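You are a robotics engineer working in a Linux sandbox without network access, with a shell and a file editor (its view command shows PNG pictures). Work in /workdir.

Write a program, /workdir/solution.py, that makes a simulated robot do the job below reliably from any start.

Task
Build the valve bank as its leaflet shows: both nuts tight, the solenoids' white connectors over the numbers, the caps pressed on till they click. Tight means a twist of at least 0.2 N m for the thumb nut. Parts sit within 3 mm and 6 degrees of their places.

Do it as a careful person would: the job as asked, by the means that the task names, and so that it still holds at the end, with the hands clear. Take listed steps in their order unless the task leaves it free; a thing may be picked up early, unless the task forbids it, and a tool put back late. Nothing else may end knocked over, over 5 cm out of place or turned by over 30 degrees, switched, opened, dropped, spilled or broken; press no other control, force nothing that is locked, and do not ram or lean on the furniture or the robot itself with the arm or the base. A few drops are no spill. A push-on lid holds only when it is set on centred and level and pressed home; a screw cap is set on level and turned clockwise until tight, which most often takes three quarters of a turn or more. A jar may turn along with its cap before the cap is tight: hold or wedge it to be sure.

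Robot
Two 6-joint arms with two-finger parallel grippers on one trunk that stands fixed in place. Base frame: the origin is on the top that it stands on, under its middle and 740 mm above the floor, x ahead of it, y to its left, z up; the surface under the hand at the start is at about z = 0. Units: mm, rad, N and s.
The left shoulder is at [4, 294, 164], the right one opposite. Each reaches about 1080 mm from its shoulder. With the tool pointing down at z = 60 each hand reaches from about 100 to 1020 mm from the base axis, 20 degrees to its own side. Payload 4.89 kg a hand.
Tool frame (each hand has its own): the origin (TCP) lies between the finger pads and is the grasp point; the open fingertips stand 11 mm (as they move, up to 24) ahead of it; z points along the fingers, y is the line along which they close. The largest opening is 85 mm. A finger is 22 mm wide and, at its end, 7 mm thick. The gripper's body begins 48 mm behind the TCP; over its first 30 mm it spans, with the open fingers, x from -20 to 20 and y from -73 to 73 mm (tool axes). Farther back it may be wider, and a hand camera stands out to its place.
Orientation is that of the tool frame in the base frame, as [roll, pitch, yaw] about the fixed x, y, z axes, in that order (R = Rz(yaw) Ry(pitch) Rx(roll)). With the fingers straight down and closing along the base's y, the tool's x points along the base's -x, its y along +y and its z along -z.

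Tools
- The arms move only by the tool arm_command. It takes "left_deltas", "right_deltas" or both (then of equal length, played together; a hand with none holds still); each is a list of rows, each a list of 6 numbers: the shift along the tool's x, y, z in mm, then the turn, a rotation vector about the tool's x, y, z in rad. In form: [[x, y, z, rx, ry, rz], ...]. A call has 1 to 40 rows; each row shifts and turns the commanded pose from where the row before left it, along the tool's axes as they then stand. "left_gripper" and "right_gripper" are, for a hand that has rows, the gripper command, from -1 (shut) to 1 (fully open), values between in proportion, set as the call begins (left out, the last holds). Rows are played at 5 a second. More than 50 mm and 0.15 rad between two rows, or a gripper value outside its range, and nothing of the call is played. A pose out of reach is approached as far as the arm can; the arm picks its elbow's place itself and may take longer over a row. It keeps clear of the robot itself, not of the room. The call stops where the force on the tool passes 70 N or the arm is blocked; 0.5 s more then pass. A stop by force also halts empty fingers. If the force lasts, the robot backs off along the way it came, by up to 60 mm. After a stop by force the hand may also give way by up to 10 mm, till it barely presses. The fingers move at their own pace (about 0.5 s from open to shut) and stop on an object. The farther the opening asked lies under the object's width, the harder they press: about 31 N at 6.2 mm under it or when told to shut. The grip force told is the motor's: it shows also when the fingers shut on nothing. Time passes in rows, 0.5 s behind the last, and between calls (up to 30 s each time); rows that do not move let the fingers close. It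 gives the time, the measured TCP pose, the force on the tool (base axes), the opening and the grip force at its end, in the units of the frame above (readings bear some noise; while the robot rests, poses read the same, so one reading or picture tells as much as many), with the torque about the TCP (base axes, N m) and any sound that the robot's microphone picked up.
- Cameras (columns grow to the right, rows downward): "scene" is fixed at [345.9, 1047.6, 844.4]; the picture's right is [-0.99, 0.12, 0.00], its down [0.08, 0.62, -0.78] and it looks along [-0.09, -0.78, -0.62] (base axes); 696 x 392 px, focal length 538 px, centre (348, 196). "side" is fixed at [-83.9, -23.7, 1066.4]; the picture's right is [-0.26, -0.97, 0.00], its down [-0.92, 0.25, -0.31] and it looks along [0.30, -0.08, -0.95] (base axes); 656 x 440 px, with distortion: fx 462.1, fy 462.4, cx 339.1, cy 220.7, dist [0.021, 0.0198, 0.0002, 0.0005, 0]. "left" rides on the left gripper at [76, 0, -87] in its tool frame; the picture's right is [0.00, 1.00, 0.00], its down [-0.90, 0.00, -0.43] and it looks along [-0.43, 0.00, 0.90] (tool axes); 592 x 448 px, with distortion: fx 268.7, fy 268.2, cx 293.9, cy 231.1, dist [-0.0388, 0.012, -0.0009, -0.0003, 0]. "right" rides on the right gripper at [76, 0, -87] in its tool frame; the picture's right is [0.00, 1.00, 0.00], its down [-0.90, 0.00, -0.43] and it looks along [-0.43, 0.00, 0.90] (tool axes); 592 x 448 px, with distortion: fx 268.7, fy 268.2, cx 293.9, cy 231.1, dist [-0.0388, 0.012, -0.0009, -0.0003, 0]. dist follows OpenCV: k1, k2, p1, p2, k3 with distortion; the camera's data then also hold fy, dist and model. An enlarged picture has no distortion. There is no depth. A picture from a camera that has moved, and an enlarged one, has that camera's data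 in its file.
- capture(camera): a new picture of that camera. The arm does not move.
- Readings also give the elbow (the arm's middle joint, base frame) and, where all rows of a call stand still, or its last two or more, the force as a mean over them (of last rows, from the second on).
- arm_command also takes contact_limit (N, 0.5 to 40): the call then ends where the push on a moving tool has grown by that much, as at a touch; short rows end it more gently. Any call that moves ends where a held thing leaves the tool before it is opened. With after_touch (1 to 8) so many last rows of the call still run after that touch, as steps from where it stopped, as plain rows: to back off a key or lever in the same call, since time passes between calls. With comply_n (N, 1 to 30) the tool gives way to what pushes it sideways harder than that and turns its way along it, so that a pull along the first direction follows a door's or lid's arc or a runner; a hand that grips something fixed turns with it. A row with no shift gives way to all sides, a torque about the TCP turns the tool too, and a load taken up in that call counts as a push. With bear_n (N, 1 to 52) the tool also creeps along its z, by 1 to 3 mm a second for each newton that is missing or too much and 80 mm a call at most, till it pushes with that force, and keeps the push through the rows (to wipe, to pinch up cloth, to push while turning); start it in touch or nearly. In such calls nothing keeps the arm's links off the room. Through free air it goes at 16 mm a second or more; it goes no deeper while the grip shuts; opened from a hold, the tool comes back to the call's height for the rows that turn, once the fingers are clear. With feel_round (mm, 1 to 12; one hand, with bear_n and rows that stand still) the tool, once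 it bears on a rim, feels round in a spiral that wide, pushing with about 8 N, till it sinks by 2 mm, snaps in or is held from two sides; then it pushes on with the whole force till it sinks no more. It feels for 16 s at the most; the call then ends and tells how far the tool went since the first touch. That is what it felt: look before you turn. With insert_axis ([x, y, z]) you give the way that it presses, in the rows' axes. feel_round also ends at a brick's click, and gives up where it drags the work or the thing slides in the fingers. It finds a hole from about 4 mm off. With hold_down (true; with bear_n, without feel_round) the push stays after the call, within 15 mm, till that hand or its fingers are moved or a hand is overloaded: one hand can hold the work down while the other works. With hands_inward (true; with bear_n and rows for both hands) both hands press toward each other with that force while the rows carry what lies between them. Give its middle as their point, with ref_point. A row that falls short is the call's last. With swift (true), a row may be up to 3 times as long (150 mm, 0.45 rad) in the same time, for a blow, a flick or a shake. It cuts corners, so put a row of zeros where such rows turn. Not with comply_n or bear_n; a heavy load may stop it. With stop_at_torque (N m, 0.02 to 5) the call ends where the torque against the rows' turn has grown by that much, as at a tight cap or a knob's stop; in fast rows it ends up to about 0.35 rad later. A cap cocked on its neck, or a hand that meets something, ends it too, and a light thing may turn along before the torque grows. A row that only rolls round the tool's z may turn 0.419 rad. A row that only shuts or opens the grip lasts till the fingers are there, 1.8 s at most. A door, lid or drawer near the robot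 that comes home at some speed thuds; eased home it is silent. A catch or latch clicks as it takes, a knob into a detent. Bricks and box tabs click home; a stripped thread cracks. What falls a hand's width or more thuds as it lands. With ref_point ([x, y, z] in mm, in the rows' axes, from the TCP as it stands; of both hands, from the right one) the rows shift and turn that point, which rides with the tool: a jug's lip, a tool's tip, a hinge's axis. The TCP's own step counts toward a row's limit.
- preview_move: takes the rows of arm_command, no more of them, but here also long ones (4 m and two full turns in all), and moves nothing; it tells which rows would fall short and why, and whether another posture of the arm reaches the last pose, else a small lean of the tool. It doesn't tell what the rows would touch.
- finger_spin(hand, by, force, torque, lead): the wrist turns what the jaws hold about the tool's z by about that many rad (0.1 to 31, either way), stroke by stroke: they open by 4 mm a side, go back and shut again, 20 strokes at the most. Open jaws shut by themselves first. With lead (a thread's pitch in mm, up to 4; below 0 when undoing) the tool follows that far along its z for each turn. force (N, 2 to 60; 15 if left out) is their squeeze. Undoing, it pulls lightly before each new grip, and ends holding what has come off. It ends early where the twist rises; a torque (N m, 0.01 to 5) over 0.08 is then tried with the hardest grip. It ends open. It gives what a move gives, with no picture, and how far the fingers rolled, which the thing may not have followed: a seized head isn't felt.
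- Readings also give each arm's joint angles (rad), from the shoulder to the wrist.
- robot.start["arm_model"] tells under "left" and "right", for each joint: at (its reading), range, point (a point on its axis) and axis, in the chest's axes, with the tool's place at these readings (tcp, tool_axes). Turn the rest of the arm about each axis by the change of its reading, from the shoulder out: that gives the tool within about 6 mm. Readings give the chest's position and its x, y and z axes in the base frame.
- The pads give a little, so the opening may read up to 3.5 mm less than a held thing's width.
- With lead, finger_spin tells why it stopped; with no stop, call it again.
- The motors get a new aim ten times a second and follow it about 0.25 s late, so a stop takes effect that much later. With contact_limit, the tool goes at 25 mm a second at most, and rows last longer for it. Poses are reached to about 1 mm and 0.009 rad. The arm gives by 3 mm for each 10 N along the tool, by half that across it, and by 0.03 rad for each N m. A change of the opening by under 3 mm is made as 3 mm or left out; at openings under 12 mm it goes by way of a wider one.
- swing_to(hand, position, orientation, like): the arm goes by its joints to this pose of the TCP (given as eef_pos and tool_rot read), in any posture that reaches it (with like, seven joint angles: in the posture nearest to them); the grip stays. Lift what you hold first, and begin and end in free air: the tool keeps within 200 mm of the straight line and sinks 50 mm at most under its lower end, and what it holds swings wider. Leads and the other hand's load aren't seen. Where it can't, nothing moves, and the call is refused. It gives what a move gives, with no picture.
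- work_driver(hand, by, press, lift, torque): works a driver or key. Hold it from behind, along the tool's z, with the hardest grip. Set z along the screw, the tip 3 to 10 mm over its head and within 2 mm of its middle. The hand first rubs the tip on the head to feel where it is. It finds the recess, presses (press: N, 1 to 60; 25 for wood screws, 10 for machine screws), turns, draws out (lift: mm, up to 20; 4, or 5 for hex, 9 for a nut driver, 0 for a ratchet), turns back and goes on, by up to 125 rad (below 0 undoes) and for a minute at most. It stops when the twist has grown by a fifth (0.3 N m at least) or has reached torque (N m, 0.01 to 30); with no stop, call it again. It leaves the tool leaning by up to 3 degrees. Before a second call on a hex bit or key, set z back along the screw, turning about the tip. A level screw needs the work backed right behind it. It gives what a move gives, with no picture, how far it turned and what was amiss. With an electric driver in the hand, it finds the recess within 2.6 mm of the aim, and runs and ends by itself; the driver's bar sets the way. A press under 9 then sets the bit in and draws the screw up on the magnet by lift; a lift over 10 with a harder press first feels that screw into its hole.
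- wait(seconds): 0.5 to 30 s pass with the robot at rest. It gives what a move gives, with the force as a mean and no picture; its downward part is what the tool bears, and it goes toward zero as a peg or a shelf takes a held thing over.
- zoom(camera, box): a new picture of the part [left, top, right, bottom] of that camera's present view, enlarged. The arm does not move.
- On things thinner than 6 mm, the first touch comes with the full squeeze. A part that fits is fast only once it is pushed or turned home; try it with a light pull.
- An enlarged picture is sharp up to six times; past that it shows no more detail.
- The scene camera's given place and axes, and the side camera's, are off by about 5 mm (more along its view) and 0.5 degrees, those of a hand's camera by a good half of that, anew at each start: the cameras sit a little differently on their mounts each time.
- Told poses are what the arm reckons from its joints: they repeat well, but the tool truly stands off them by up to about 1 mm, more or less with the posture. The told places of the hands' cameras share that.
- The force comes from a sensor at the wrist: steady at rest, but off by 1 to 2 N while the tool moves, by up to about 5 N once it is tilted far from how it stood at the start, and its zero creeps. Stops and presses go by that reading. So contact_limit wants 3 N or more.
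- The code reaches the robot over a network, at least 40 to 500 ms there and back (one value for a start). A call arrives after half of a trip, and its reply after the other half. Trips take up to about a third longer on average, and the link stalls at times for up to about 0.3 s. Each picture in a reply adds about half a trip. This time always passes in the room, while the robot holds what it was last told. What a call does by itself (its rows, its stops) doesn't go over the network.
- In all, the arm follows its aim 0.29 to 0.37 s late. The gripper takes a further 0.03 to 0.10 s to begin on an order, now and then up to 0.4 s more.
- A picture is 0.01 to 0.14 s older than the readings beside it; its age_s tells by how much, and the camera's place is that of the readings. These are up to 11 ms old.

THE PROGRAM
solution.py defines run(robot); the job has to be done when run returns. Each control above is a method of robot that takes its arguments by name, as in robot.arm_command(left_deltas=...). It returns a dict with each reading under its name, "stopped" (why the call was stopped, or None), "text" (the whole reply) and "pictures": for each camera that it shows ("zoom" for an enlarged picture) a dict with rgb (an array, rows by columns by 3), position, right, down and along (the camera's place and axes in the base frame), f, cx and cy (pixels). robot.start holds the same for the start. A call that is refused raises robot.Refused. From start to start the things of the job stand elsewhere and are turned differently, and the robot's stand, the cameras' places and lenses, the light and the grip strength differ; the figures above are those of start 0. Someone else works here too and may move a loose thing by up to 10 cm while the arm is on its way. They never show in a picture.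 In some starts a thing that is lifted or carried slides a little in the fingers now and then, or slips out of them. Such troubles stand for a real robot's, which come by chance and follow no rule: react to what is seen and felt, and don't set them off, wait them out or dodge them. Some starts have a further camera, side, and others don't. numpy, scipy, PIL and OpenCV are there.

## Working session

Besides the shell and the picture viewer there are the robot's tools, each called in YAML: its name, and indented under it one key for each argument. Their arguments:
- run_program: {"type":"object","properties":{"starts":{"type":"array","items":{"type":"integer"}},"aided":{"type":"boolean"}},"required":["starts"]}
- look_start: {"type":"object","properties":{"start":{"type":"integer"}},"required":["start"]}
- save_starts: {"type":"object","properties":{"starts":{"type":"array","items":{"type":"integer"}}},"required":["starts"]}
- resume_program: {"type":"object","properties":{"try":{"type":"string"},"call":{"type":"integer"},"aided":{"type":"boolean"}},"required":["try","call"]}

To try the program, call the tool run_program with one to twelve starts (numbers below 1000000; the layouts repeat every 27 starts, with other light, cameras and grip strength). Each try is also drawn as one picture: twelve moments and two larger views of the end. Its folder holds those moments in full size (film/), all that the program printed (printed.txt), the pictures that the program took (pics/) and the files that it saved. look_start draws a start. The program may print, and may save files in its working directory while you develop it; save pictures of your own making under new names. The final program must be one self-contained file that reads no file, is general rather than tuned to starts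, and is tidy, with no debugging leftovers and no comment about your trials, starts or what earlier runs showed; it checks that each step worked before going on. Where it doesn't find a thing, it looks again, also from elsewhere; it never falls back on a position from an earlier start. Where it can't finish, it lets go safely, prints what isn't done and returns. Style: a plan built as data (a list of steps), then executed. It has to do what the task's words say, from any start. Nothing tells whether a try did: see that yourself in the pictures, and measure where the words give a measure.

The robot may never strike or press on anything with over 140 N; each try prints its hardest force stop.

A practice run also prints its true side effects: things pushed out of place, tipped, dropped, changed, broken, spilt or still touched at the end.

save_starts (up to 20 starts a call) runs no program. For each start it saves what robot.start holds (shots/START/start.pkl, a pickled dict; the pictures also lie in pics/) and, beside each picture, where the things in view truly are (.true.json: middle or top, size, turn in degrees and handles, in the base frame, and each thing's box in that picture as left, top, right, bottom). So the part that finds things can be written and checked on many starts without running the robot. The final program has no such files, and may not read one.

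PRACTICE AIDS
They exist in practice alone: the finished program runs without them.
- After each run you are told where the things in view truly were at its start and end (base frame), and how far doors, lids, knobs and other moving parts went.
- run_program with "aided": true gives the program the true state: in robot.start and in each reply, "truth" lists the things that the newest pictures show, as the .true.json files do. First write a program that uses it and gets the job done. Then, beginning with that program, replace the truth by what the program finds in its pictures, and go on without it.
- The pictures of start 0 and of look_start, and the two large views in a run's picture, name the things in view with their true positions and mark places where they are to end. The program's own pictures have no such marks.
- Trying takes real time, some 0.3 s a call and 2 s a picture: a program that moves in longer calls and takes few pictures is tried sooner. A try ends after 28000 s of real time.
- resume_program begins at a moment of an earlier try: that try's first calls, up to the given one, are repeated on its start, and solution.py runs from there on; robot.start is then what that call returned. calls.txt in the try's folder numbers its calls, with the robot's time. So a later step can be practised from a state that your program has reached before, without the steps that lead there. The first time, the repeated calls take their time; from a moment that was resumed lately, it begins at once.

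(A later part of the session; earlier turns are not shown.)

run_program:
  starts: [2,3,5,8,10,12,14,15,19,21,23,24]

```text
start 2: the program ran to its end; ended at 29 s after 24 calls; force stops 0; side effects: none; picture: runs/019_start2/film.png
truly, at the start (base frame, mm): valve cartridge middle [61.0, 153.0, 39.0], turned -86.0 degrees; valve cartridge middle [405.0, 198.0, 39.0], turned 59.0 degrees; valve cartridge middle [366.0, 76.0, 11.0], turned 134.0 degrees; clamp bar middle [223.0, 337.0, 18.0], turned -82.0 degrees; red solenoid middle [123.0, -92.0, 16.0], turned -27.0 degrees; black solenoid middle [271.0, -392.0, 16.0], turned -27.0 degrees; green solenoid middle [277.0, -182.0, 16.0], turned -135.0 degrees; thumb nut middle [196.0, -455.0, 9.0], turned -158.0 degrees; thumb nut middle [406.0, -264.0, 9.0], turned 28.0 degrees; solenoid cap middle [174.0, -219.0, 8.0], turned 15.0 degrees; solenoid cap middle [382.0, -344.0, 8.0], turned -146.0 degrees; solenoid cap middle [62.0, -163.0, 8.0], turned 153.0 degrees; stock carton middle [599.0, 314.0, 45.0], turned -91.0 degrees; valve bank leaflet middle [569.0, -5.0, 133.0], turned -91.0 degrees; stock carton middle [599.0, -320.0, 50.0], turned -90.0 degrees; cartridge rack middle [327.0, 297.0, 10.0], turned -90.0 degrees
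truly, at the end (base frame, mm): valve cartridge middle [61.0, 153.0, 39.0], turned -86.0 degrees; valve cartridge middle [405.0, 198.0, 39.0], turned 59.0 degrees; valve cartridge middle [366.0, 76.0, 11.0], turned 134.0 degrees; clamp bar middle [223.0, 337.0, 18.0], turned -82.0 degrees; red solenoid middle [123.0, -92.0, 16.0], turned -27.0 degrees; black solenoid middle [271.0, -392.0, 16.0], turned -27.0 degrees; green solenoid middle [277.0, -182.0, 16.0], turned -135.0 degrees; thumb nut middle [196.0, -455.0, 9.0], turned -158.0 degrees; thumb nut middle [406.0, -264.0, 9.0], turned 28.0 degrees; solenoid cap middle [174.0, -219.0, 8.0], turned 15.0 degrees; solenoid cap middle [382.0, -344.0, 8.0], turned -146.0 degrees; solenoid cap middle [62.0, -163.0, 8.0], turned 153.0 degrees; valve bank leaflet middle [569.0, -5.0, 133.0], turned -91.0 degrees; cartridge rack middle [327.0, 297.0, 10.0], turned -90.0 degrees; bar rest middle [223.0, 337.0, 7.0], turned -82.0 degrees
[510.5 231.8 329.9] [ 0.117 -0.054  1.667  1.614  1.571  0.117]
[ 534.  -171.8  344. ] [0.229 0.061 1.515 1.576 1.571 0.229]
40.83531475067139 28.9 1798278448.1842916

start 3: the program ran to its end; ended at 27 s after 23 calls; force stops 0; side effects: none; picture: runs/019_start3/film.png
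truly, at the start (base frame, mm): valve cartridge middle [392.0, 192.0, 39.0], turned 177.0 degrees; valve cartridge middle [384.0, 79.0, 39.0], turned -21.0 degrees; valve cartridge middle [389.0, -124.0, 39.0], turned 76.0 degrees; clamp bar middle [174.0, 204.0, 18.0], turned -73.0 degrees; red solenoid middle [213.0, -501.0, 16.0], turned -93.0 degrees; black solenoid middle [151.0, -174.0, 16.0], turned -39.0 degrees; green solenoid middle [329.0, -276.0, 16.0], turned 117.0 degrees; thumb nut middle [271.0, -374.0, 9.0], turned 75.0 degrees; thumb nut middle [98.0, -262.0, 9.0], turned -19.0 degrees; solenoid cap middle [164.0, -30.0, 8.0], turned -73.0 degrees; solenoid cap middle [349.0, -408.0, 8.0], turned 74.0 degrees; solenoid cap middle [375.0, -607.0, 8.0], turned -50.0 degrees; stock carton middle [599.0, 214.0, 45.0], turned -91.0 degrees; stock carton middle [599.0, -420.0, 50.0], turned -89.0 degrees; valve bank leaflet middle [537.0, -103.0, 133.0], turned -91.0 degrees; stock carton middle [599.0, 394.0, 60.0], turned -89.0 degrees
truly, at the end (base frame, mm): valve cartridge middle [392.0, 192.0, 39.0], turned 177.0 degrees; valve cartridge middle [384.0, 79.0, 39.0], turned -21.0 degrees; valve cartridge middle [389.0, -124.0, 39.0], turned 76.0 degrees; clamp bar middle [174.0, 204.0, 18.0], turned -73.0 degrees; red solenoid middle [213.0, -501.0, 16.0], turned -93.0 degrees; black solenoid middle [151.0, -174.0, 16.0], turned -39.0 degrees; green solenoid middle [329.0, -276.0, 16.0], turned 117.0 degrees; thumb nut middle [271.0, -374.0, 9.0], turned 75.0 degrees; thumb nut middle [98.0, -262.0, 9.0], turned -19.0 degrees; solenoid cap middle [164.0, -30.0, 8.0], turned -73.0 degrees; solenoid cap middle [349.0, -408.0, 8.0], turned 74.0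 degrees; solenoid cap middle [375.0, -607.0, 8.0], turned -50.0 degrees; valve bank leaflet middle [537.0, -103.0, 133.0], turned -91.0 degrees; cartridge rack middle [327.0, 197.0, 10.0], turned -90.0 degrees; bar rest middle [174.0, 204.0, 7.0], turned -73.0 degrees
[505.4 243.5 352.4] [ 0.094 -0.075  1.628  1.553  1.571  0.094]
[ 558.9 -294.8  347.2] [-0.017  0.01   1.56   1.571  1.571 -0.017]
38.771321058273315 26.9 1798278478.5647426

start 5: the program ran to its end; ended at 32 s after 25 calls; force stops 0; side effects: none; picture: runs/019_start5/film.png
truly, at the start (base frame, mm): valve cartridge middle [359.0, 173.0, 39.0], turned -118.0 degrees; valve cartridge middle [68.0, -41.0, 39.0], turned -97.0 degrees; valve cartridge middle [293.0, -24.0, 39.0], turned -10.0 degrees; clamp bar middle [163.0, 234.0, 18.0], turned -96.0 degrees; red solenoid middle [181.0, -387.0, 16.0], turned 111.0 degrees; black solenoid middle [239.0, -505.0, 16.0], turned 41.0 degrees; green solenoid middle [321.0, -206.0, 16.0], turned -32.0 degrees; thumb nut middle [277.0, -413.0, 9.0], turned 133.0 degrees; thumb nut middle [220.0, -333.0, 9.0], turned -93.0 degrees; solenoid cap middle [347.0, -494.0, 8.0], turned 168.0 degrees; solenoid cap middle [350.0, -52.0, 8.0], turned -27.0 degrees; solenoid cap middle [351.0, -355.0, 8.0], turned -101.0 degrees; stock carton middle [549.0, 214.0, 45.0], turned -91.0 degrees; valve bank leaflet middle [478.0, -103.0, 133.0], turned -90.0 degrees; stock carton middle [549.0, -600.0, 65.0], turned -90.0 degrees; stock carton middle [549.0, 394.0, 60.0], turned -89.0 degrees
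truly, at the end (base frame, mm): valve cartridge middle [359.0, 173.0, 39.0], turned -118.0 degrees; valve cartridge middle [68.0, -41.0, 39.0], turned -97.0 degrees; valve cartridge middle [293.0, -24.0, 39.0], turned -10.0 degrees; clamp bar middle [163.0, 234.0, 18.0], turned -96.0 degrees; red solenoid middle [181.0, -387.0, 16.0], turned 111.0 degrees; black solenoid middle [239.0, -505.0, 16.0], turned 41.0 degrees; green solenoid middle [321.0, -206.0, 16.0], turned -32.0 degrees; thumb nut middle [277.0, -413.0, 9.0], turned 133.0 degrees; thumb nut middle [220.0, -333.0, 9.0], turned -93.0 degrees; solenoid cap middle [347.0, -494.0, 8.0], turned 168.0 degrees; solenoid cap middle [350.0, -52.0, 8.0], turned -27.0 degrees; solenoid cap middle [351.0, -355.0, 8.0], turned -101.0 degrees; valve bank leaflet middle [478.0, -103.0, 133.0], turned -90.0 degrees; cartridge rack middle [277.0, 197.0, 10.0], turned -90.0 degrees; bar rest middle [163.0, 234.0, 7.0], turned -96.0 degrees; stock carton middle [549.0, 214.0, 45.0], turned -91.0 degrees
[642.6  78.  267.2] [0.332 0.419 1.262 1.681 1.571 0.332]
[ 303.4 -599.9  331. ] [-1.094 -0.541  1.998  1.461  1.573 -1.094]
45.39067077636719 31.7 1798278428.1559997

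start 8: the program ran to its end; ended at 31 s after 25 calls; force stops 0; side effects: none; picture: runs/019_start8/film.png
truly, at the start (base frame, mm): valve cartridge middle [222.0, 139.0, 45.0], turned -103.0 degrees; valve cartridge middle [94.0, 140.0, 39.0], turned -157.0 degrees; valve cartridge middle [113.0, 306.0, 39.0], turned -127.0 degrees; clamp bar middle [228.0, 310.0, 18.0], turned -89.0 degrees; red solenoid middle [134.0, -118.0, 16.0], turned 125.0 degrees; black solenoid middle [102.0, 6.0, 16.0], turned -95.0 degrees; green solenoid middle [403.0, -388.0, 16.0], turned 86.0 degrees; thumb nut middle [260.0, -275.0, 9.0], turned -152.0 degrees; thumb nut middle [255.0, -387.0, 9.0], turned -14.0 degrees; solenoid cap middle [164.0, 88.0, 8.0], turned 80.0 degrees; solenoid cap middle [267.0, -481.0, 8.0], turned 44.0 degrees; solenoid cap middle [91.0, -262.0, 8.0], turned 149.0 degrees; stock carton middle [599.0, 314.0, 45.0], turned -91.0 degrees; valve bank leaflet middle [504.0, -3.0, 133.0], turned -88.0 degrees; stock carton middle [599.0, -320.0, 50.0], turned -90.0 degrees; cartridge rack middle [327.0, 297.0, 10.0], turned -90.0 degrees
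truly, at the end (base frame, mm): valve cartridge middle [222.0, 139.0, 45.0], turned -103.0 degrees; valve cartridge middle [94.0, 140.0, 39.0], turned -157.0 degrees; valve cartridge middle [113.0, 306.0, 39.0], turned -127.0 degrees; clamp bar middle [228.0, 310.0, 18.0], turned -89.0 degrees; red solenoid middle [134.0, -118.0, 16.0], turned 125.0 degrees; black solenoid middle [102.0, 6.0, 16.0], turned -95.0 degrees; green solenoid middle [403.0, -388.0, 16.0], turned 86.0 degrees; thumb nut middle [260.0, -275.0, 9.0], turned -152.0 degrees; thumb nut middle [255.0, -387.0, 9.0], turned -14.0 degrees; solenoid cap middle [164.0, 88.0, 8.0], turned 80.0 degrees; solenoid cap middle [267.0, -481.0, 8.0], turned 44.0 degrees; solenoid cap middle [91.0, -262.0, 8.0], turned 149.0 degrees; valve bank leaflet middle [504.0, -3.0, 133.0], turned -88.0 degrees; cartridge rack middle [327.0, 297.0, 10.0], turned -90.0 degrees; bar rest middle [228.0, 310.0, 7.0], turned -89.0 degrees
[477.5 294.9 282.8] [-0.021 -0.173  1.892  1.719  1.571 -0.021]
[ 533.7 -172.8  296.4] [0.227 0.068 1.63  1.696 1.571 0.227]
42.0047824382782 30.8 1798278481.43353

start 10: the program ran to its end; ended at 38 s after 25 calls; force stops 0; side effects: none; picture: runs/019_start10/film.png
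truly, at the start (base frame, mm): valve cartridge middle [397.0, 261.0, 39.0], turned 147.0 degrees; valve cartridge middle [362.0, 177.0, 39.0], turned 173.0 degrees; valve cartridge middle [63.0, 291.0, 39.0], turned 53.0 degrees; clamp bar middle [241.0, 271.0, 18.0], turned -96.0 degrees; red solenoid middle [361.0, -121.0, 16.0], turned -130.0 degrees; black solenoid middle [119.0, -70.0, 16.0], turned -170.0 degrees; green solenoid middle [241.0, -430.0, 16.0], turned -54.0 degrees; thumb nut middle [288.0, -342.0, 9.0], turned -77.0 degrees; thumb nut middle [350.0, -272.0, 9.0], turned -91.0 degrees; solenoid cap middle [120.0, -7.0, 8.0], turned -131.0 degrees; solenoid cap middle [216.0, -192.0, 8.0], turned 139.0 degrees; solenoid cap middle [169.0, -493.0, 8.0], turned -126.0 degrees; stock carton middle [599.0, -320.0, 50.0], turned -90.0 degrees; stock carton middle [599.0, -500.0, 65.0], turned -90.0 degrees; valve bank leaflet middle [528.0, -3.0, 133.0], turned -90.0 degrees; cartridge rack middle [327.0, 297.0, 10.0], turned -90.0 degrees
truly, at the end (base frame, mm): valve cartridge middle [397.0, 261.0, 39.0], turned 147.0 degrees; valve cartridge middle [362.0, 177.0, 39.0], turned 173.0 degrees; valve cartridge middle [63.0, 291.0, 39.0], turned 53.0 degrees; clamp bar middle [241.0, 271.0, 18.0], turned -96.0 degrees; red solenoid middle [361.0, -121.0, 16.0], turned -130.0 degrees; black solenoid middle [119.0, -70.0, 16.0], turned -170.0 degrees; green solenoid middle [241.0, -430.0, 16.0], turned -54.0 degrees; thumb nut middle [288.0, -342.0, 9.0], turned -77.0 degrees; thumb nut middle [350.0, -272.0, 9.0], turned -91.0 degrees; solenoid cap middle [120.0, -7.0, 8.0], turned -131.0 degrees; solenoid cap middle [216.0, -192.0, 8.0], turned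 139.0 degrees; solenoid cap middle [169.0, -493.0, 8.0], turned -126.0 degrees; valve bank leaflet middle [528.0, -3.0, 133.0], turned -90.0 degrees; bar rest middle [241.0, 271.0, 7.0], turned -96.0 degrees; cartridge rack middle [327.0, 297.0, 10.0], turned -90.0 degrees
[360.5 144.9 371.5] [ 0.405 -0.251  1.724  1.473  1.571  0.407]
[ 653.5 -282.2  272.1] [0.007 0.255 1.473 1.728 1.571 0.007]
48.033984899520874 37.3 1798278491.1869824

start 12: the program crashed; ended at 8 s after 4 calls; force stops 0; side effects: none; picture: runs/019_start12/film.png
truly, at the start (base frame, mm): valve cartridge middle [326.0, 106.0, 39.0], turned 9.0 degrees; valve cartridge middle [363.0, 302.0, 39.0], turned -50.0 degrees; valve cartridge middle [14.0, 234.0, 39.0], turned -98.0 degrees; clamp bar middle [202.0, 336.0, 18.0], turned -89.0 degrees; red solenoid middle [101.0, -15.0, 16.0], turned 90.0 degrees; black solenoid middle [113.0, 75.0, 16.0], turned -75.0 degrees; green solenoid middle [355.0, -260.0, 16.0], turned -141.0 degrees; thumb nut middle [300.0, -39.0, 9.0], turned -74.0 degrees; thumb nut middle [260.0, -369.0, 9.0], turned 64.0 degrees; solenoid cap middle [94.0, -269.0, 8.0], turned 104.0 degrees; solenoid cap middle [131.0, -313.0, 8.0], turned 128.0 degrees; solenoid cap middle [206.0, -252.0, 8.0], turned 162.0 degrees; valve bank leaflet middle [485.0, 43.0, 133.0], turned -91.0 degrees; stock carton middle [549.0, -270.0, 50.0], turned -90.0 degrees; stock carton middle [549.0, 364.0, 45.0], turned -91.0 degrees; cartridge rack middle [326.0, 310.0, 10.0], turned -84.0 degrees
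truly, at the end (base frame, mm): valve cartridge middle [326.0, 106.0, 39.0], turned 9.0 degrees; valve cartridge middle [363.0, 302.0, 39.0], turned -50.0 degrees; valve cartridge middle [14.0, 234.0, 39.0], turned -98.0 degrees; clamp bar middle [202.0, 336.0, 18.0], turned -89.0 degrees; red solenoid middle [101.0, -15.0, 16.0], turned 90.0 degrees; black solenoid middle [113.0, 75.0, 16.0], turned -75.0 degrees; green solenoid middle [355.0, -260.0, 16.0], turned -141.0 degrees; thumb nut middle [300.0, -39.0, 9.0], turned -74.0 degrees; thumb nut middle [260.0, -369.0, 9.0], turned 64.0 degrees; solenoid cap middle [94.0, -269.0, 8.0], turned 104.0 degrees; solenoid cap middle [131.0, -313.0, 8.0], turned 128.0 degrees; solenoid cap middle [206.0, -252.0, 8.0], turned 162.0 degrees; valve bank leaflet middle [485.0, 43.0, 133.0], turned -91.0 degrees; stock carton middle [549.0, 364.0, 45.0], turned -91.0 degrees; cartridge rack middle [326.0, 310.0, 10.0], turned -84.0 degrees; stock carton middle [549.0, 544.0, 60.0], turned -90.0 degrees
[518.5 214.5 271.1] [ 0.152 -0.002  1.766  1.765  1.571  0.152]
[ 446.7 -160.9  275.3] [ 0.298 -0.094  1.845  1.751  1.571  0.298]
Traceback (most recent call last):
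  File "solution.py", line 9, in run
    r.travel(forward(-1,PARKED)[0][0],Room(-1,l.joints,[],B,85,None,300))
    ~~~~~~~~^^^^^^^^^^^^^^^^^^^^^^^^^^^^^^^^^^^^^^^^^^^^^^^^^^^^^^^^^^^^^
  File "/workdir/src/f_arm.py", line 139, in travel
    self.follow(rows, poses[-1], opening)
    ~~~~~~~~~~~^^^^^^^^^^^^^^^^^^^^^^^^^^
  File "/workdir/src/f_arm.py", line 74, in follow
    raise Trouble(f'the {self.name} arm was stopped: {stopped}')
<run_path>.Trouble: the right arm was stopped: stopped in row 20 (right hand): the arm was blocked (upper arm on something outside); the commanded pose is now the measured one

start 14: the program ran to its end; ended at 32 s after 24 calls; force stops 0; side effects: none; picture: runs/019_start14/film.png
truly, at the start (base frame, mm): valve cartridge middle [344.0, 143.0, 39.0], turned -88.0 degrees; valve cartridge middle [254.0, 160.0, 39.0], turned -4.0 degrees; valve cartridge middle [91.0, 282.0, 39.0], turned -36.0 degrees; clamp bar middle [169.0, 260.0, 18.0], turned -80.0 degrees; red solenoid middle [188.0, -328.0, 16.0], turned 112.0 degrees; black solenoid middle [47.0, 83.0, 16.0], turned 94.0 degrees; green solenoid middle [253.0, -185.0, 16.0], turned 144.0 degrees; thumb nut middle [4.0, -112.0, 9.0], turned 178.0 degrees; thumb nut middle [214.0, -389.0, 9.0], turned -29.0 degrees; solenoid cap middle [310.0, -409.0, 8.0], turned -109.0 degrees; solenoid cap middle [292.0, 35.0, 8.0], turned -169.0 degrees; solenoid cap middle [341.0, -220.0, 8.0], turned -124.0 degrees; stock carton middle [549.0, -320.0, 50.0], turned -90.0 degrees; stock carton middle [549.0, -500.0, 65.0], turned -90.0 degrees; valve bank leaflet middle [478.0, -3.0, 133.0], turned -90.0 degrees; stock carton middle [549.0, 314.0, 45.0], turned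 -91.0 degrees
truly, at the end (base frame, mm): valve cartridge middle [344.0, 143.0, 39.0], turned -88.0 degrees; valve cartridge middle [254.0, 160.0, 39.0], turned -4.0 degrees; valve cartridge middle [91.0, 282.0, 39.0], turned -36.0 degrees; clamp bar middle [169.0, 260.0, 18.0], turned -80.0 degrees; red solenoid middle [188.0, -328.0, 16.0], turned 112.0 degrees; black solenoid middle [47.0, 83.0, 16.0], turned 94.0 degrees; green solenoid middle [253.0, -185.0, 16.0], turned 144.0 degrees; thumb nut middle [4.0, -112.0, 9.0], turned 178.0 degrees; thumb nut middle [214.0, -389.0, 9.0], turned -29.0 degrees; solenoid cap middle [310.0, -409.0, 8.0], turned -109.0 degrees; solenoid cap middle [292.0, 35.0, 8.0], turned -169.0 degrees; solenoid cap middle [341.0, -220.0, 8.0], turned -124.0 degrees; valve bank leaflet middle [478.0, -3.0, 133.0], turned -90.0 degrees; bar rest middle [169.0, 260.0, 7.0], turned -80.0 degrees; cartridge rack middle [277.0, 297.0, 10.0], turned -90.0 degrees; stock carton middle [549.0, -320.0, 50.0], turned -90.0 degrees
[546.1 127.2 357.7] [0.304 0.141 1.393 1.532 1.571 0.304]
[ 513.3 -282.1  272.1] [ 0.009 -0.072  1.833  1.761  1.571  0.009]
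44.53649711608887 31.1 1798278455.9637022

start 15: the program ran to its end; ended at 26 s after 24 calls; force stops 0; side effects: none; picture: runs/019_start15/film.png
truly, at the start (base frame, mm): valve cartridge middle [106.0, 236.0, 39.0], turned 78.0 degrees; valve cartridge middle [354.0, 168.0, 39.0], turned 100.0 degrees; valve cartridge middle [128.0, 56.0, 39.0], turned -20.0 degrees; clamp bar middle [227.0, 325.0, 18.0], turned -89.0 degrees; red solenoid middle [74.0, -168.0, 16.0], turned -75.0 degrees; black solenoid middle [85.0, -14.0, 16.0], turned -2.0 degrees; green solenoid middle [369.0, -71.0, 16.0], turned 178.0 degrees; thumb nut middle [189.0, -356.0, 9.0], turned -36.0 degrees; thumb nut middle [343.0, -175.0, 9.0], turned -81.0 degrees; solenoid cap middle [290.0, -403.0, 8.0], turned -87.0 degrees; solenoid cap middle [154.0, -174.0, 8.0], turned -9.0 degrees; solenoid cap middle [273.0, -294.0, 8.0], turned -151.0 degrees; valve bank leaflet middle [523.0, -3.0, 133.0], turned -92.0 degrees; stock carton middle [599.0, -320.0, 50.0], turned -90.0 degrees; stock carton middle [599.0, 314.0, 45.0], turned -91.0 degrees; stock carton middle [599.0, 494.0, 60.0], turned -90.0 degrees
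truly, at the end (base frame, mm): valve cartridge middle [106.0, 236.0, 39.0], turned 78.0 degrees; valve cartridge middle [354.0, 168.0, 39.0], turned 100.0 degrees; valve cartridge middle [128.0, 56.0, 39.0], turned -20.0 degrees; clamp bar middle [227.0, 325.0, 18.0], turned -89.0 degrees; red solenoid middle [74.0, -168.0, 16.0], turned -75.0 degrees; black solenoid middle [85.0, -14.0, 16.0], turned -2.0 degrees; green solenoid middle [369.0, -71.0, 16.0], turned 178.0 degrees; thumb nut middle [189.0, -356.0, 9.0], turned -36.0 degrees; thumb nut middle [343.0, -175.0, 9.0], turned -81.0 degrees; solenoid cap middle [290.0, -403.0, 8.0], turned -87.0 degrees; solenoid cap middle [154.0, -174.0, 8.0], turned -9.0 degrees; solenoid cap middle [273.0, -294.0, 8.0], turned -151.0 degrees; valve bank leaflet middle [523.0, -3.0, 133.0], turned -92.0 degrees; cartridge rack middle [327.0, 297.0, 10.0], turned -90.0 degrees; bar rest middle [227.0, 325.0, 7.0], turned -89.0 degrees
[488.1 277.  368.3] [ 0.021 -0.143  1.648  1.506  1.571  0.021]
[ 539.9 -151.5  295. ] [0.264 0.105 1.592 1.698 1.571 0.264]
39.87280488014221 25.8 1798278421.559772

start 19: the program ran to its end; ended at 29 s after 25 calls; force stops 0; side effects: none; picture: runs/019_start19/film.png
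truly, at the start (base frame, mm): valve cartridge middle [347.0, 132.0, 39.0], turned 35.0 degrees; valve cartridge middle [138.0, 65.0, 39.0], turned 59.0 degrees; valve cartridge middle [183.0, 156.0, 39.0], turned -61.0 degrees; clamp bar middle [256.0, 277.0, 18.0], turned -89.0 degrees; red solenoid middle [225.0, -536.0, 16.0], turned -74.0 degrees; black solenoid middle [360.0, -59.0, 16.0], turned 79.0 degrees; green solenoid middle [374.0, -462.0, 16.0], turned -22.0 degrees; thumb nut middle [149.0, -278.0, 9.0], turned -76.0 degrees; thumb nut middle [112.0, -141.0, 9.0], turned -161.0 degrees; solenoid cap middle [397.0, 67.0, 8.0], turned 96.0 degrees; solenoid cap middle [194.0, -409.0, 8.0], turned 155.0 degrees; solenoid cap middle [265.0, -395.0, 8.0], turned 169.0 degrees; stock carton middle [599.0, 314.0, 45.0], turned -91.0 degrees; stock carton middle [599.0, 494.0, 60.0], turned -90.0 degrees; stock carton middle [599.0, -320.0, 50.0], turned -90.0 degrees; valve bank leaflet middle [528.0, -3.0, 133.0], turned -90.0 degrees
truly, at the end (base frame, mm): valve cartridge middle [347.0, 132.0, 39.0], turned 35.0 degrees; valve cartridge middle [138.0, 65.0, 39.0], turned 59.0 degrees; valve cartridge middle [183.0, 156.0, 39.0], turned -61.0 degrees; clamp bar middle [256.0, 277.0, 18.0], turned -89.0 degrees; red solenoid middle [225.0, -536.0, 16.0], turned -74.0 degrees; black solenoid middle [360.0, -59.0, 16.0], turned 79.0 degrees; green solenoid middle [374.0, -462.0, 16.0], turned -22.0 degrees; thumb nut middle [149.0, -278.0, 9.0], turned -76.0 degrees; thumb nut middle [112.0, -141.0, 9.0], turned -161.0 degrees; solenoid cap middle [397.0, 67.0, 8.0], turned 96.0 degrees; solenoid cap middle [194.0, -409.0, 8.0], turned 155.0 degrees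; solenoid cap middle [265.0, -395.0, 8.0], turned 169.0 degrees; valve bank leaflet middle [528.0, -3.0, 133.0], turned -90.0 degrees; bar rest middle [256.0, 277.0, 7.0], turned -89.0 degrees; cartridge rack middle [327.0, 297.0, 10.0], turned -90.0 degrees
[639.3 351.7 269.5] [-0.115  0.195  1.553  1.747  1.571 -0.113]
[ 510.4 -232.3  295.1] [ 0.117 -0.045  1.747  1.702  1.571  0.117]
43.660884141922 29.1 1798278453.5273747

start 21: the program ran to its end; ended at 35 s after 24 calls; force stops 0; side effects: none; picture: runs/019_start21/film.png
truly, at the start (base frame, mm): valve cartridge middle [399.0, 157.0, 39.0], turned 121.0 degrees; valve cartridge middle [248.0, 120.0, 11.0], turned 18.0 degrees; valve cartridge middle [356.0, -8.0, 39.0], turned 44.0 degrees; clamp bar middle [192.0, 231.0, 18.0], turned -118.0 degrees; red solenoid middle [308.0, -476.0, 16.0], turned -174.0 degrees; black solenoid middle [356.0, -84.0, 16.0], turned -117.0 degrees; green solenoid middle [402.0, -460.0, 16.0], turned -7.0 degrees; thumb nut middle [170.0, -500.0, 9.0], turned -66.0 degrees; thumb nut middle [350.0, -215.0, 9.0], turned -3.0 degrees; solenoid cap middle [101.0, -87.0, 8.0], turned 51.0 degrees; solenoid cap middle [413.0, -347.0, 8.0], turned 36.0 degrees; solenoid cap middle [227.0, -521.0, 8.0], turned -31.0 degrees; stock carton middle [599.0, 214.0, 45.0], turned -91.0 degrees; valve bank leaflet middle [528.0, -103.0, 133.0], turned -90.0 degrees; stock carton middle [599.0, 394.0, 60.0], turned -90.0 degrees; cartridge rack middle [327.0, 197.0, 10.0], turned -90.0 degrees
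truly, at the end (base frame, mm): valve cartridge middle [399.0, 157.0, 39.0], turned 121.0 degrees; valve cartridge middle [248.0, 120.0, 11.0], turned 18.0 degrees; valve cartridge middle [356.0, -8.0, 39.0], turned 44.0 degrees; clamp bar middle [192.0, 231.0, 18.0], turned -118.0 degrees; red solenoid middle [308.0, -476.0, 16.0], turned -174.0 degrees; black solenoid middle [356.0, -84.0, 16.0], turned -117.0 degrees; green solenoid middle [402.0, -460.0, 16.0], turned -7.0 degrees; thumb nut middle [170.0, -500.0, 9.0], turned -66.0 degrees; thumb nut middle [350.0, -215.0, 9.0], turned -3.0 degrees; solenoid cap middle [101.0, -87.0, 8.0], turned 51.0 degrees; solenoid cap middle [413.0, -347.0, 8.0], turned 36.0 degrees; solenoid cap middle [227.0, -521.0, 8.0], turned -31.0 degrees; valve bank leaflet middle [528.0, -103.0, 133.0], turned -90.0 degrees; cartridge rack middle [327.0, 197.0, 10.0], turned -90.0 degrees; bar rest middle [192.0, 231.0, 7.0], turned -118.0 degrees
[607.2  77.6 278.7] [0.349 0.34  1.342 1.682 1.571 0.349]
[ 311.5 -576.2  362.8] [-1.026 -0.545  1.916  1.372  1.571 -1.026]
51.057385206222534 34.6 1798278431.6078815

start 23: the program ran to its end; ended at 27 s after 24 calls; force stops 0; side effects: none; picture: runs/019_start23/film.png
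truly, at the start (base frame, mm): valve cartridge middle [427.0, 166.0, 39.0], turned 82.0 degrees; valve cartridge middle [377.0, -3.0, 39.0], turned -108.0 degrees; valve cartridge middle [259.0, 345.0, 39.0], turned -110.0 degrees; clamp bar middle [105.0, 182.0, 18.0], turned -126.0 degrees; red solenoid middle [436.0, -571.0, 16.0], turned -174.0 degrees; black solenoid middle [352.0, -77.0, 16.0], turned -54.0 degrees; green solenoid middle [408.0, -377.0, 16.0], turned -41.0 degrees; thumb nut middle [328.0, -478.0, 9.0], turned 8.0 degrees; thumb nut middle [224.0, -513.0, 9.0], turned 48.0 degrees; solenoid cap middle [434.0, -502.0, 8.0], turned -34.0 degrees; solenoid cap middle [360.0, -241.0, 8.0], turned 31.0 degrees; solenoid cap middle [297.0, -326.0, 8.0], turned 3.0 degrees; stock carton middle [599.0, -420.0, 50.0], turned -89.0 degrees; valve bank leaflet middle [528.0, -103.0, 133.0], turned -90.0 degrees; stock carton middle [599.0, -600.0, 65.0], turned -90.0 degrees; stock carton middle [599.0, 214.0, 45.0], turned -91.0 degrees
truly, at the end (base frame, mm): valve cartridge middle [427.0, 166.0, 39.0], turned 82.0 degrees; valve cartridge middle [377.0, -3.0, 39.0], turned -108.0 degrees; valve cartridge middle [259.0, 345.0, 39.0], turned -110.0 degrees; clamp bar middle [105.0, 182.0, 18.0], turned -126.0 degrees; red solenoid middle [436.0, -571.0, 16.0], turned -174.0 degrees; black solenoid middle [352.0, -77.0, 16.0], turned -54.0 degrees; green solenoid middle [408.0, -377.0, 16.0], turned -41.0 degrees; thumb nut middle [328.0, -478.0, 9.0], turned 8.0 degrees; thumb nut middle [224.0, -513.0, 9.0], turned 48.0 degrees; solenoid cap middle [434.0, -502.0, 8.0], turned -34.0 degrees; solenoid cap middle [360.0, -241.0, 8.0], turned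 31.0 degrees; solenoid cap middle [297.0, -326.0, 8.0], turned 3.0 degrees; valve bank leaflet middle [528.0, -103.0, 133.0], turned -90.0 degrees; cartridge rack middle [327.0, 197.0, 10.0], turned -90.0 degrees; bar rest middle [105.0, 182.0, 7.0], turned -126.0 degrees
[560.8   4.4 353.2] [0.485 0.353 1.136 1.487 1.571 0.485]
[ 523.  -416.5  297.7] [-0.288 -0.11   1.799  1.689  1.569 -0.288]
39.52019906044006 26.7 1798278474.0930464

start 24: the program ran to its end; ended at 35 s after 24 calls; force stops 0; side effects: none; picture: runs/019_start24/film.png
truly, at the start (base frame, mm): valve cartridge middle [341.0, 19.0, 39.0], turned -142.0 degrees; valve cartridge middle [297.0, -51.0, 45.0], turned -38.0 degrees; valve cartridge middle [397.0, 1.0, 39.0], turned 155.0 degrees; clamp bar middle [183.0, 171.0, 18.0], turned -87.0 degrees; red solenoid middle [204.0, -402.0, 16.0], turned -20.0 degrees; black solenoid middle [270.0, -377.0, 16.0], turned -48.0 degrees; green solenoid middle [363.0, -90.0, 16.0], turned 124.0 degrees; thumb nut middle [167.0, -489.0, 9.0], turned -91.0 degrees; thumb nut middle [141.0, -145.0, 9.0], turned -77.0 degrees; solenoid cap middle [403.0, -522.0, 8.0], turned -179.0 degrees; solenoid cap middle [97.0, -91.0, 8.0], turned -175.0 degrees; solenoid cap middle [260.0, -489.0, 8.0], turned -103.0 degrees; stock carton middle [599.0, 214.0, 45.0], turned -91.0 degrees; valve bank leaflet middle [528.0, -103.0, 133.0], turned -90.0 degrees; stock carton middle [599.0, 394.0, 60.0], turned -90.0 degrees; cartridge rack middle [327.0, 197.0, 10.0], turned -90.0 degrees
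truly, at the end (base frame, mm): valve cartridge middle [341.0, 19.0, 39.0], turned -142.0 degrees; valve cartridge middle [297.0, -51.0, 45.0], turned -38.0 degrees; valve cartridge middle [397.0, 1.0, 39.0], turned 155.0 degrees; clamp bar middle [183.0, 171.0, 18.0], turned -87.0 degrees; red solenoid middle [204.0, -402.0, 16.0], turned -20.0 degrees; black solenoid middle [270.0, -377.0, 16.0], turned -48.0 degrees; green solenoid middle [363.0, -90.0, 16.0], turned 124.0 degrees; thumb nut middle [167.0, -489.0, 9.0], turned -91.0 degrees; thumb nut middle [141.0, -145.0, 9.0], turned -77.0 degrees; solenoid cap middle [403.0, -522.0, 8.0], turned -179.0 degrees; solenoid cap middle [97.0, -91.0, 8.0], turned -175.0 degrees; solenoid cap middle [260.0, -489.0, 8.0], turned -103.0 degrees; bar rest middle [183.0, 171.0, 7.0], turned -87.0 degrees; valve bank leaflet middle [528.0, -103.0, 133.0], turned -90.0 degrees; cartridge rack middle [327.0, 197.0, 10.0], turned -90.0 degrees
[639.3 103.1 265.8] [0.297 0.38  1.319 1.702 1.571 0.297]
[ 275.3 -604.3  351.2] [-1.199 -0.583  1.962  1.377  1.571 -1.199]
47.872525215148926 33.8 1798278460.6549423
```

```bash
cd /workdir; ls runs; tail -qn1 runs/0{19,2?,30}_start*/printed.txt
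```

```text
003_start0
004_start0
005_start0
006_start0
007_start0
008_start0
009_start0
010_start0
011_start0
012_start0
013_start0
014_start0
015_start0
016_start0
017_start0
018_start0
019_start10
019_start12
019_start14
019_start15
019_start19
019_start2
019_start21
019_start23
019_start24
019_start3
019_start5
019_start8
48.033984899520874 37.3 1798278491.1869824
<run_path>.Trouble: the right arm was stopped: stopped in row 20 (right hand): the arm was blocked (upper arm on something outside); the commanded pose is now the measured one
44.53649711608887 31.1 1798278455.9637022
39.87280488014221 25.8 1798278421.559772
43.660884141922 29.1 1798278453.5273747
40.83531475067139 28.9 1798278448.1842916
51.057385206222534 34.6 1798278431.6078815
39.52019906044006 26.7 1798278474.0930464
47.872525215148926 33.8 1798278460.6549423
38.771321058273315 26.9 1798278478.5647426
45.39067077636719 31.7 1798278428.1559997
42.0047824382782 30.8 1798278481.43353tail: cannot open 'runs/02?_start*/printed.txt' for reading: No such file or directory
tail: cannot open 'runs/030_start*/printed.txt' for reading: No such file or directory
```

```bash
cd /workdir; ls -la . src dev tmp; wc -l src/*.py dev/*.py; nproc; free -g
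```

```text
.:
total 48
drwxr-xr-x  9 agent agent 4096 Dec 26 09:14 .
drwxr-xr-x 22 root  root  4096 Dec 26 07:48 ..
drwxr-xr-x  3 agent agent 4096 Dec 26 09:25 dev
drwxr-xr-x  2 agent agent 4096 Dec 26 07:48 pics
drwxr-xr-x 30 agent agent 4096 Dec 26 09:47 runs
drwxr-xr-x 42 agent agent 4096 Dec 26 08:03 shots
-rw-r--r--  1 agent agent  818 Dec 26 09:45 solution.py
drwxr-xr-x  2 agent agent 4096 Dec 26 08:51 src
drwxr-xr-x  3 agent agent 4096 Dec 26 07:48 start0
drwxr-xr-x  2 agent agent 4096 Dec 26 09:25 tmp

dev:
total 52
drwxr-xr-x 3 agent agent 4096 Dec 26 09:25 .
drwxr-xr-x 9 agent agent 4096 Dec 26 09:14 ..
drwxr-xr-x 2 agent agent 4096 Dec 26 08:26 __pycache__
-rw-r--r-- 1 agent agent 1651 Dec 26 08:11 cam.py
-rw-r--r-- 1 agent agent  568 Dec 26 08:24 env.py
-rw-r--r-- 1 agent agent 1525 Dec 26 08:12 kin0.py
-rw-r--r-- 1 agent agent 1801 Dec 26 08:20 lib0.py
-rw-r--r-- 1 agent agent 2679 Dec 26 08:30 lib1.py
-rwxr-xr-x 1 agent agent   44 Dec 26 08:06 mk.sh
-rw-r--r-- 1 agent agent  824 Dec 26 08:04 mont.py
-rw-r--r-- 1 agent agent 3432 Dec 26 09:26 t1.py
-rw-r--r-- 1 agent agent  289 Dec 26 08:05 truth.py
-rw-r--r-- 1 agent agent 1271 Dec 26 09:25 world.py

src:
total 56
drwxr-xr-x 2 agent agent 4096 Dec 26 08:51 .
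drwxr-xr-x 9 agent agent 4096 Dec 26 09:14 ..
-rw-r--r-- 1 agent agent 1754 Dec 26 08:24 a_base.py
-rw-r--r-- 1 agent agent 4980 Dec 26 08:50 b_shapes.py
-rw-r--r-- 1 agent agent 6632 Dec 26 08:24 c_view.py
-rw-r--r-- 1 agent agent 4319 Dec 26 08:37 d_kin.py
-rw-r--r-- 1 agent agent 5764 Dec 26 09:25 e_room.py
-rw-r--r-- 1 agent agent 7082 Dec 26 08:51 f_arm.py
-rw-r--r-- 1 agent agent  972 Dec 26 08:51 g_things.py

tmp:
total 3080
drwxr-xr-x 2 agent agent    4096 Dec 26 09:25 .
drwxr-xr-x 9 agent agent    4096 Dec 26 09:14 ..
-rw-r--r-- 1 agent agent     256 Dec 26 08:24 M0.npy
-rw-r--r-- 1 agent agent 2153889 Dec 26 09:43 a.png
-rw-r--r-- 1 agent agent    2372 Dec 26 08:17 an.py
-rw-r--r-- 1 agent agent     986 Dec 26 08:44 an2.py
-rw-r--r-- 1 agent agent     369 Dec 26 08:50 an3.py
-rw-r--r-- 1 agent agent  942744 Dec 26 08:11 b.png
-rw-r--r-- 1 agent agent    2641 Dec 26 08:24 cal.py
-rw-r--r-- 1 agent agent    2722 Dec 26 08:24 cal2.py
-rw-r--r-- 1 agent agent     553 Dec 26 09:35 e.py
-rw-r--r-- 1 agent agent    1238 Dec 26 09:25 feas.py
-rw-r--r-- 1 agent agent     256 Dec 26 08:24 mount0.npy
-rw-r--r-- 1 agent agent    1789 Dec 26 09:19 nut2.py
-rw-r--r-- 1 agent agent    3508 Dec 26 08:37 prevexp.py
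   72 src/a_base.py
  110 src/b_shapes.py
  137 src/c_view.py
   90 src/d_kin.py
  128 src/e_room.py
  158 src/f_arm.py
   20 src/g_things.py
   30 dev/cam.py
   13 dev/env.py
   30 dev/kin0.py
   35 dev/lib0.py
   45 dev/lib1.py
   16 dev/mont.py
   44 dev/t1.py
    8 dev/truth.py
   23 dev/world.py
  959 total
2
               total        used        free      shared  buff/cache   available
Mem:               3           0           3           0           0           3
Swap:              0           0           0
```

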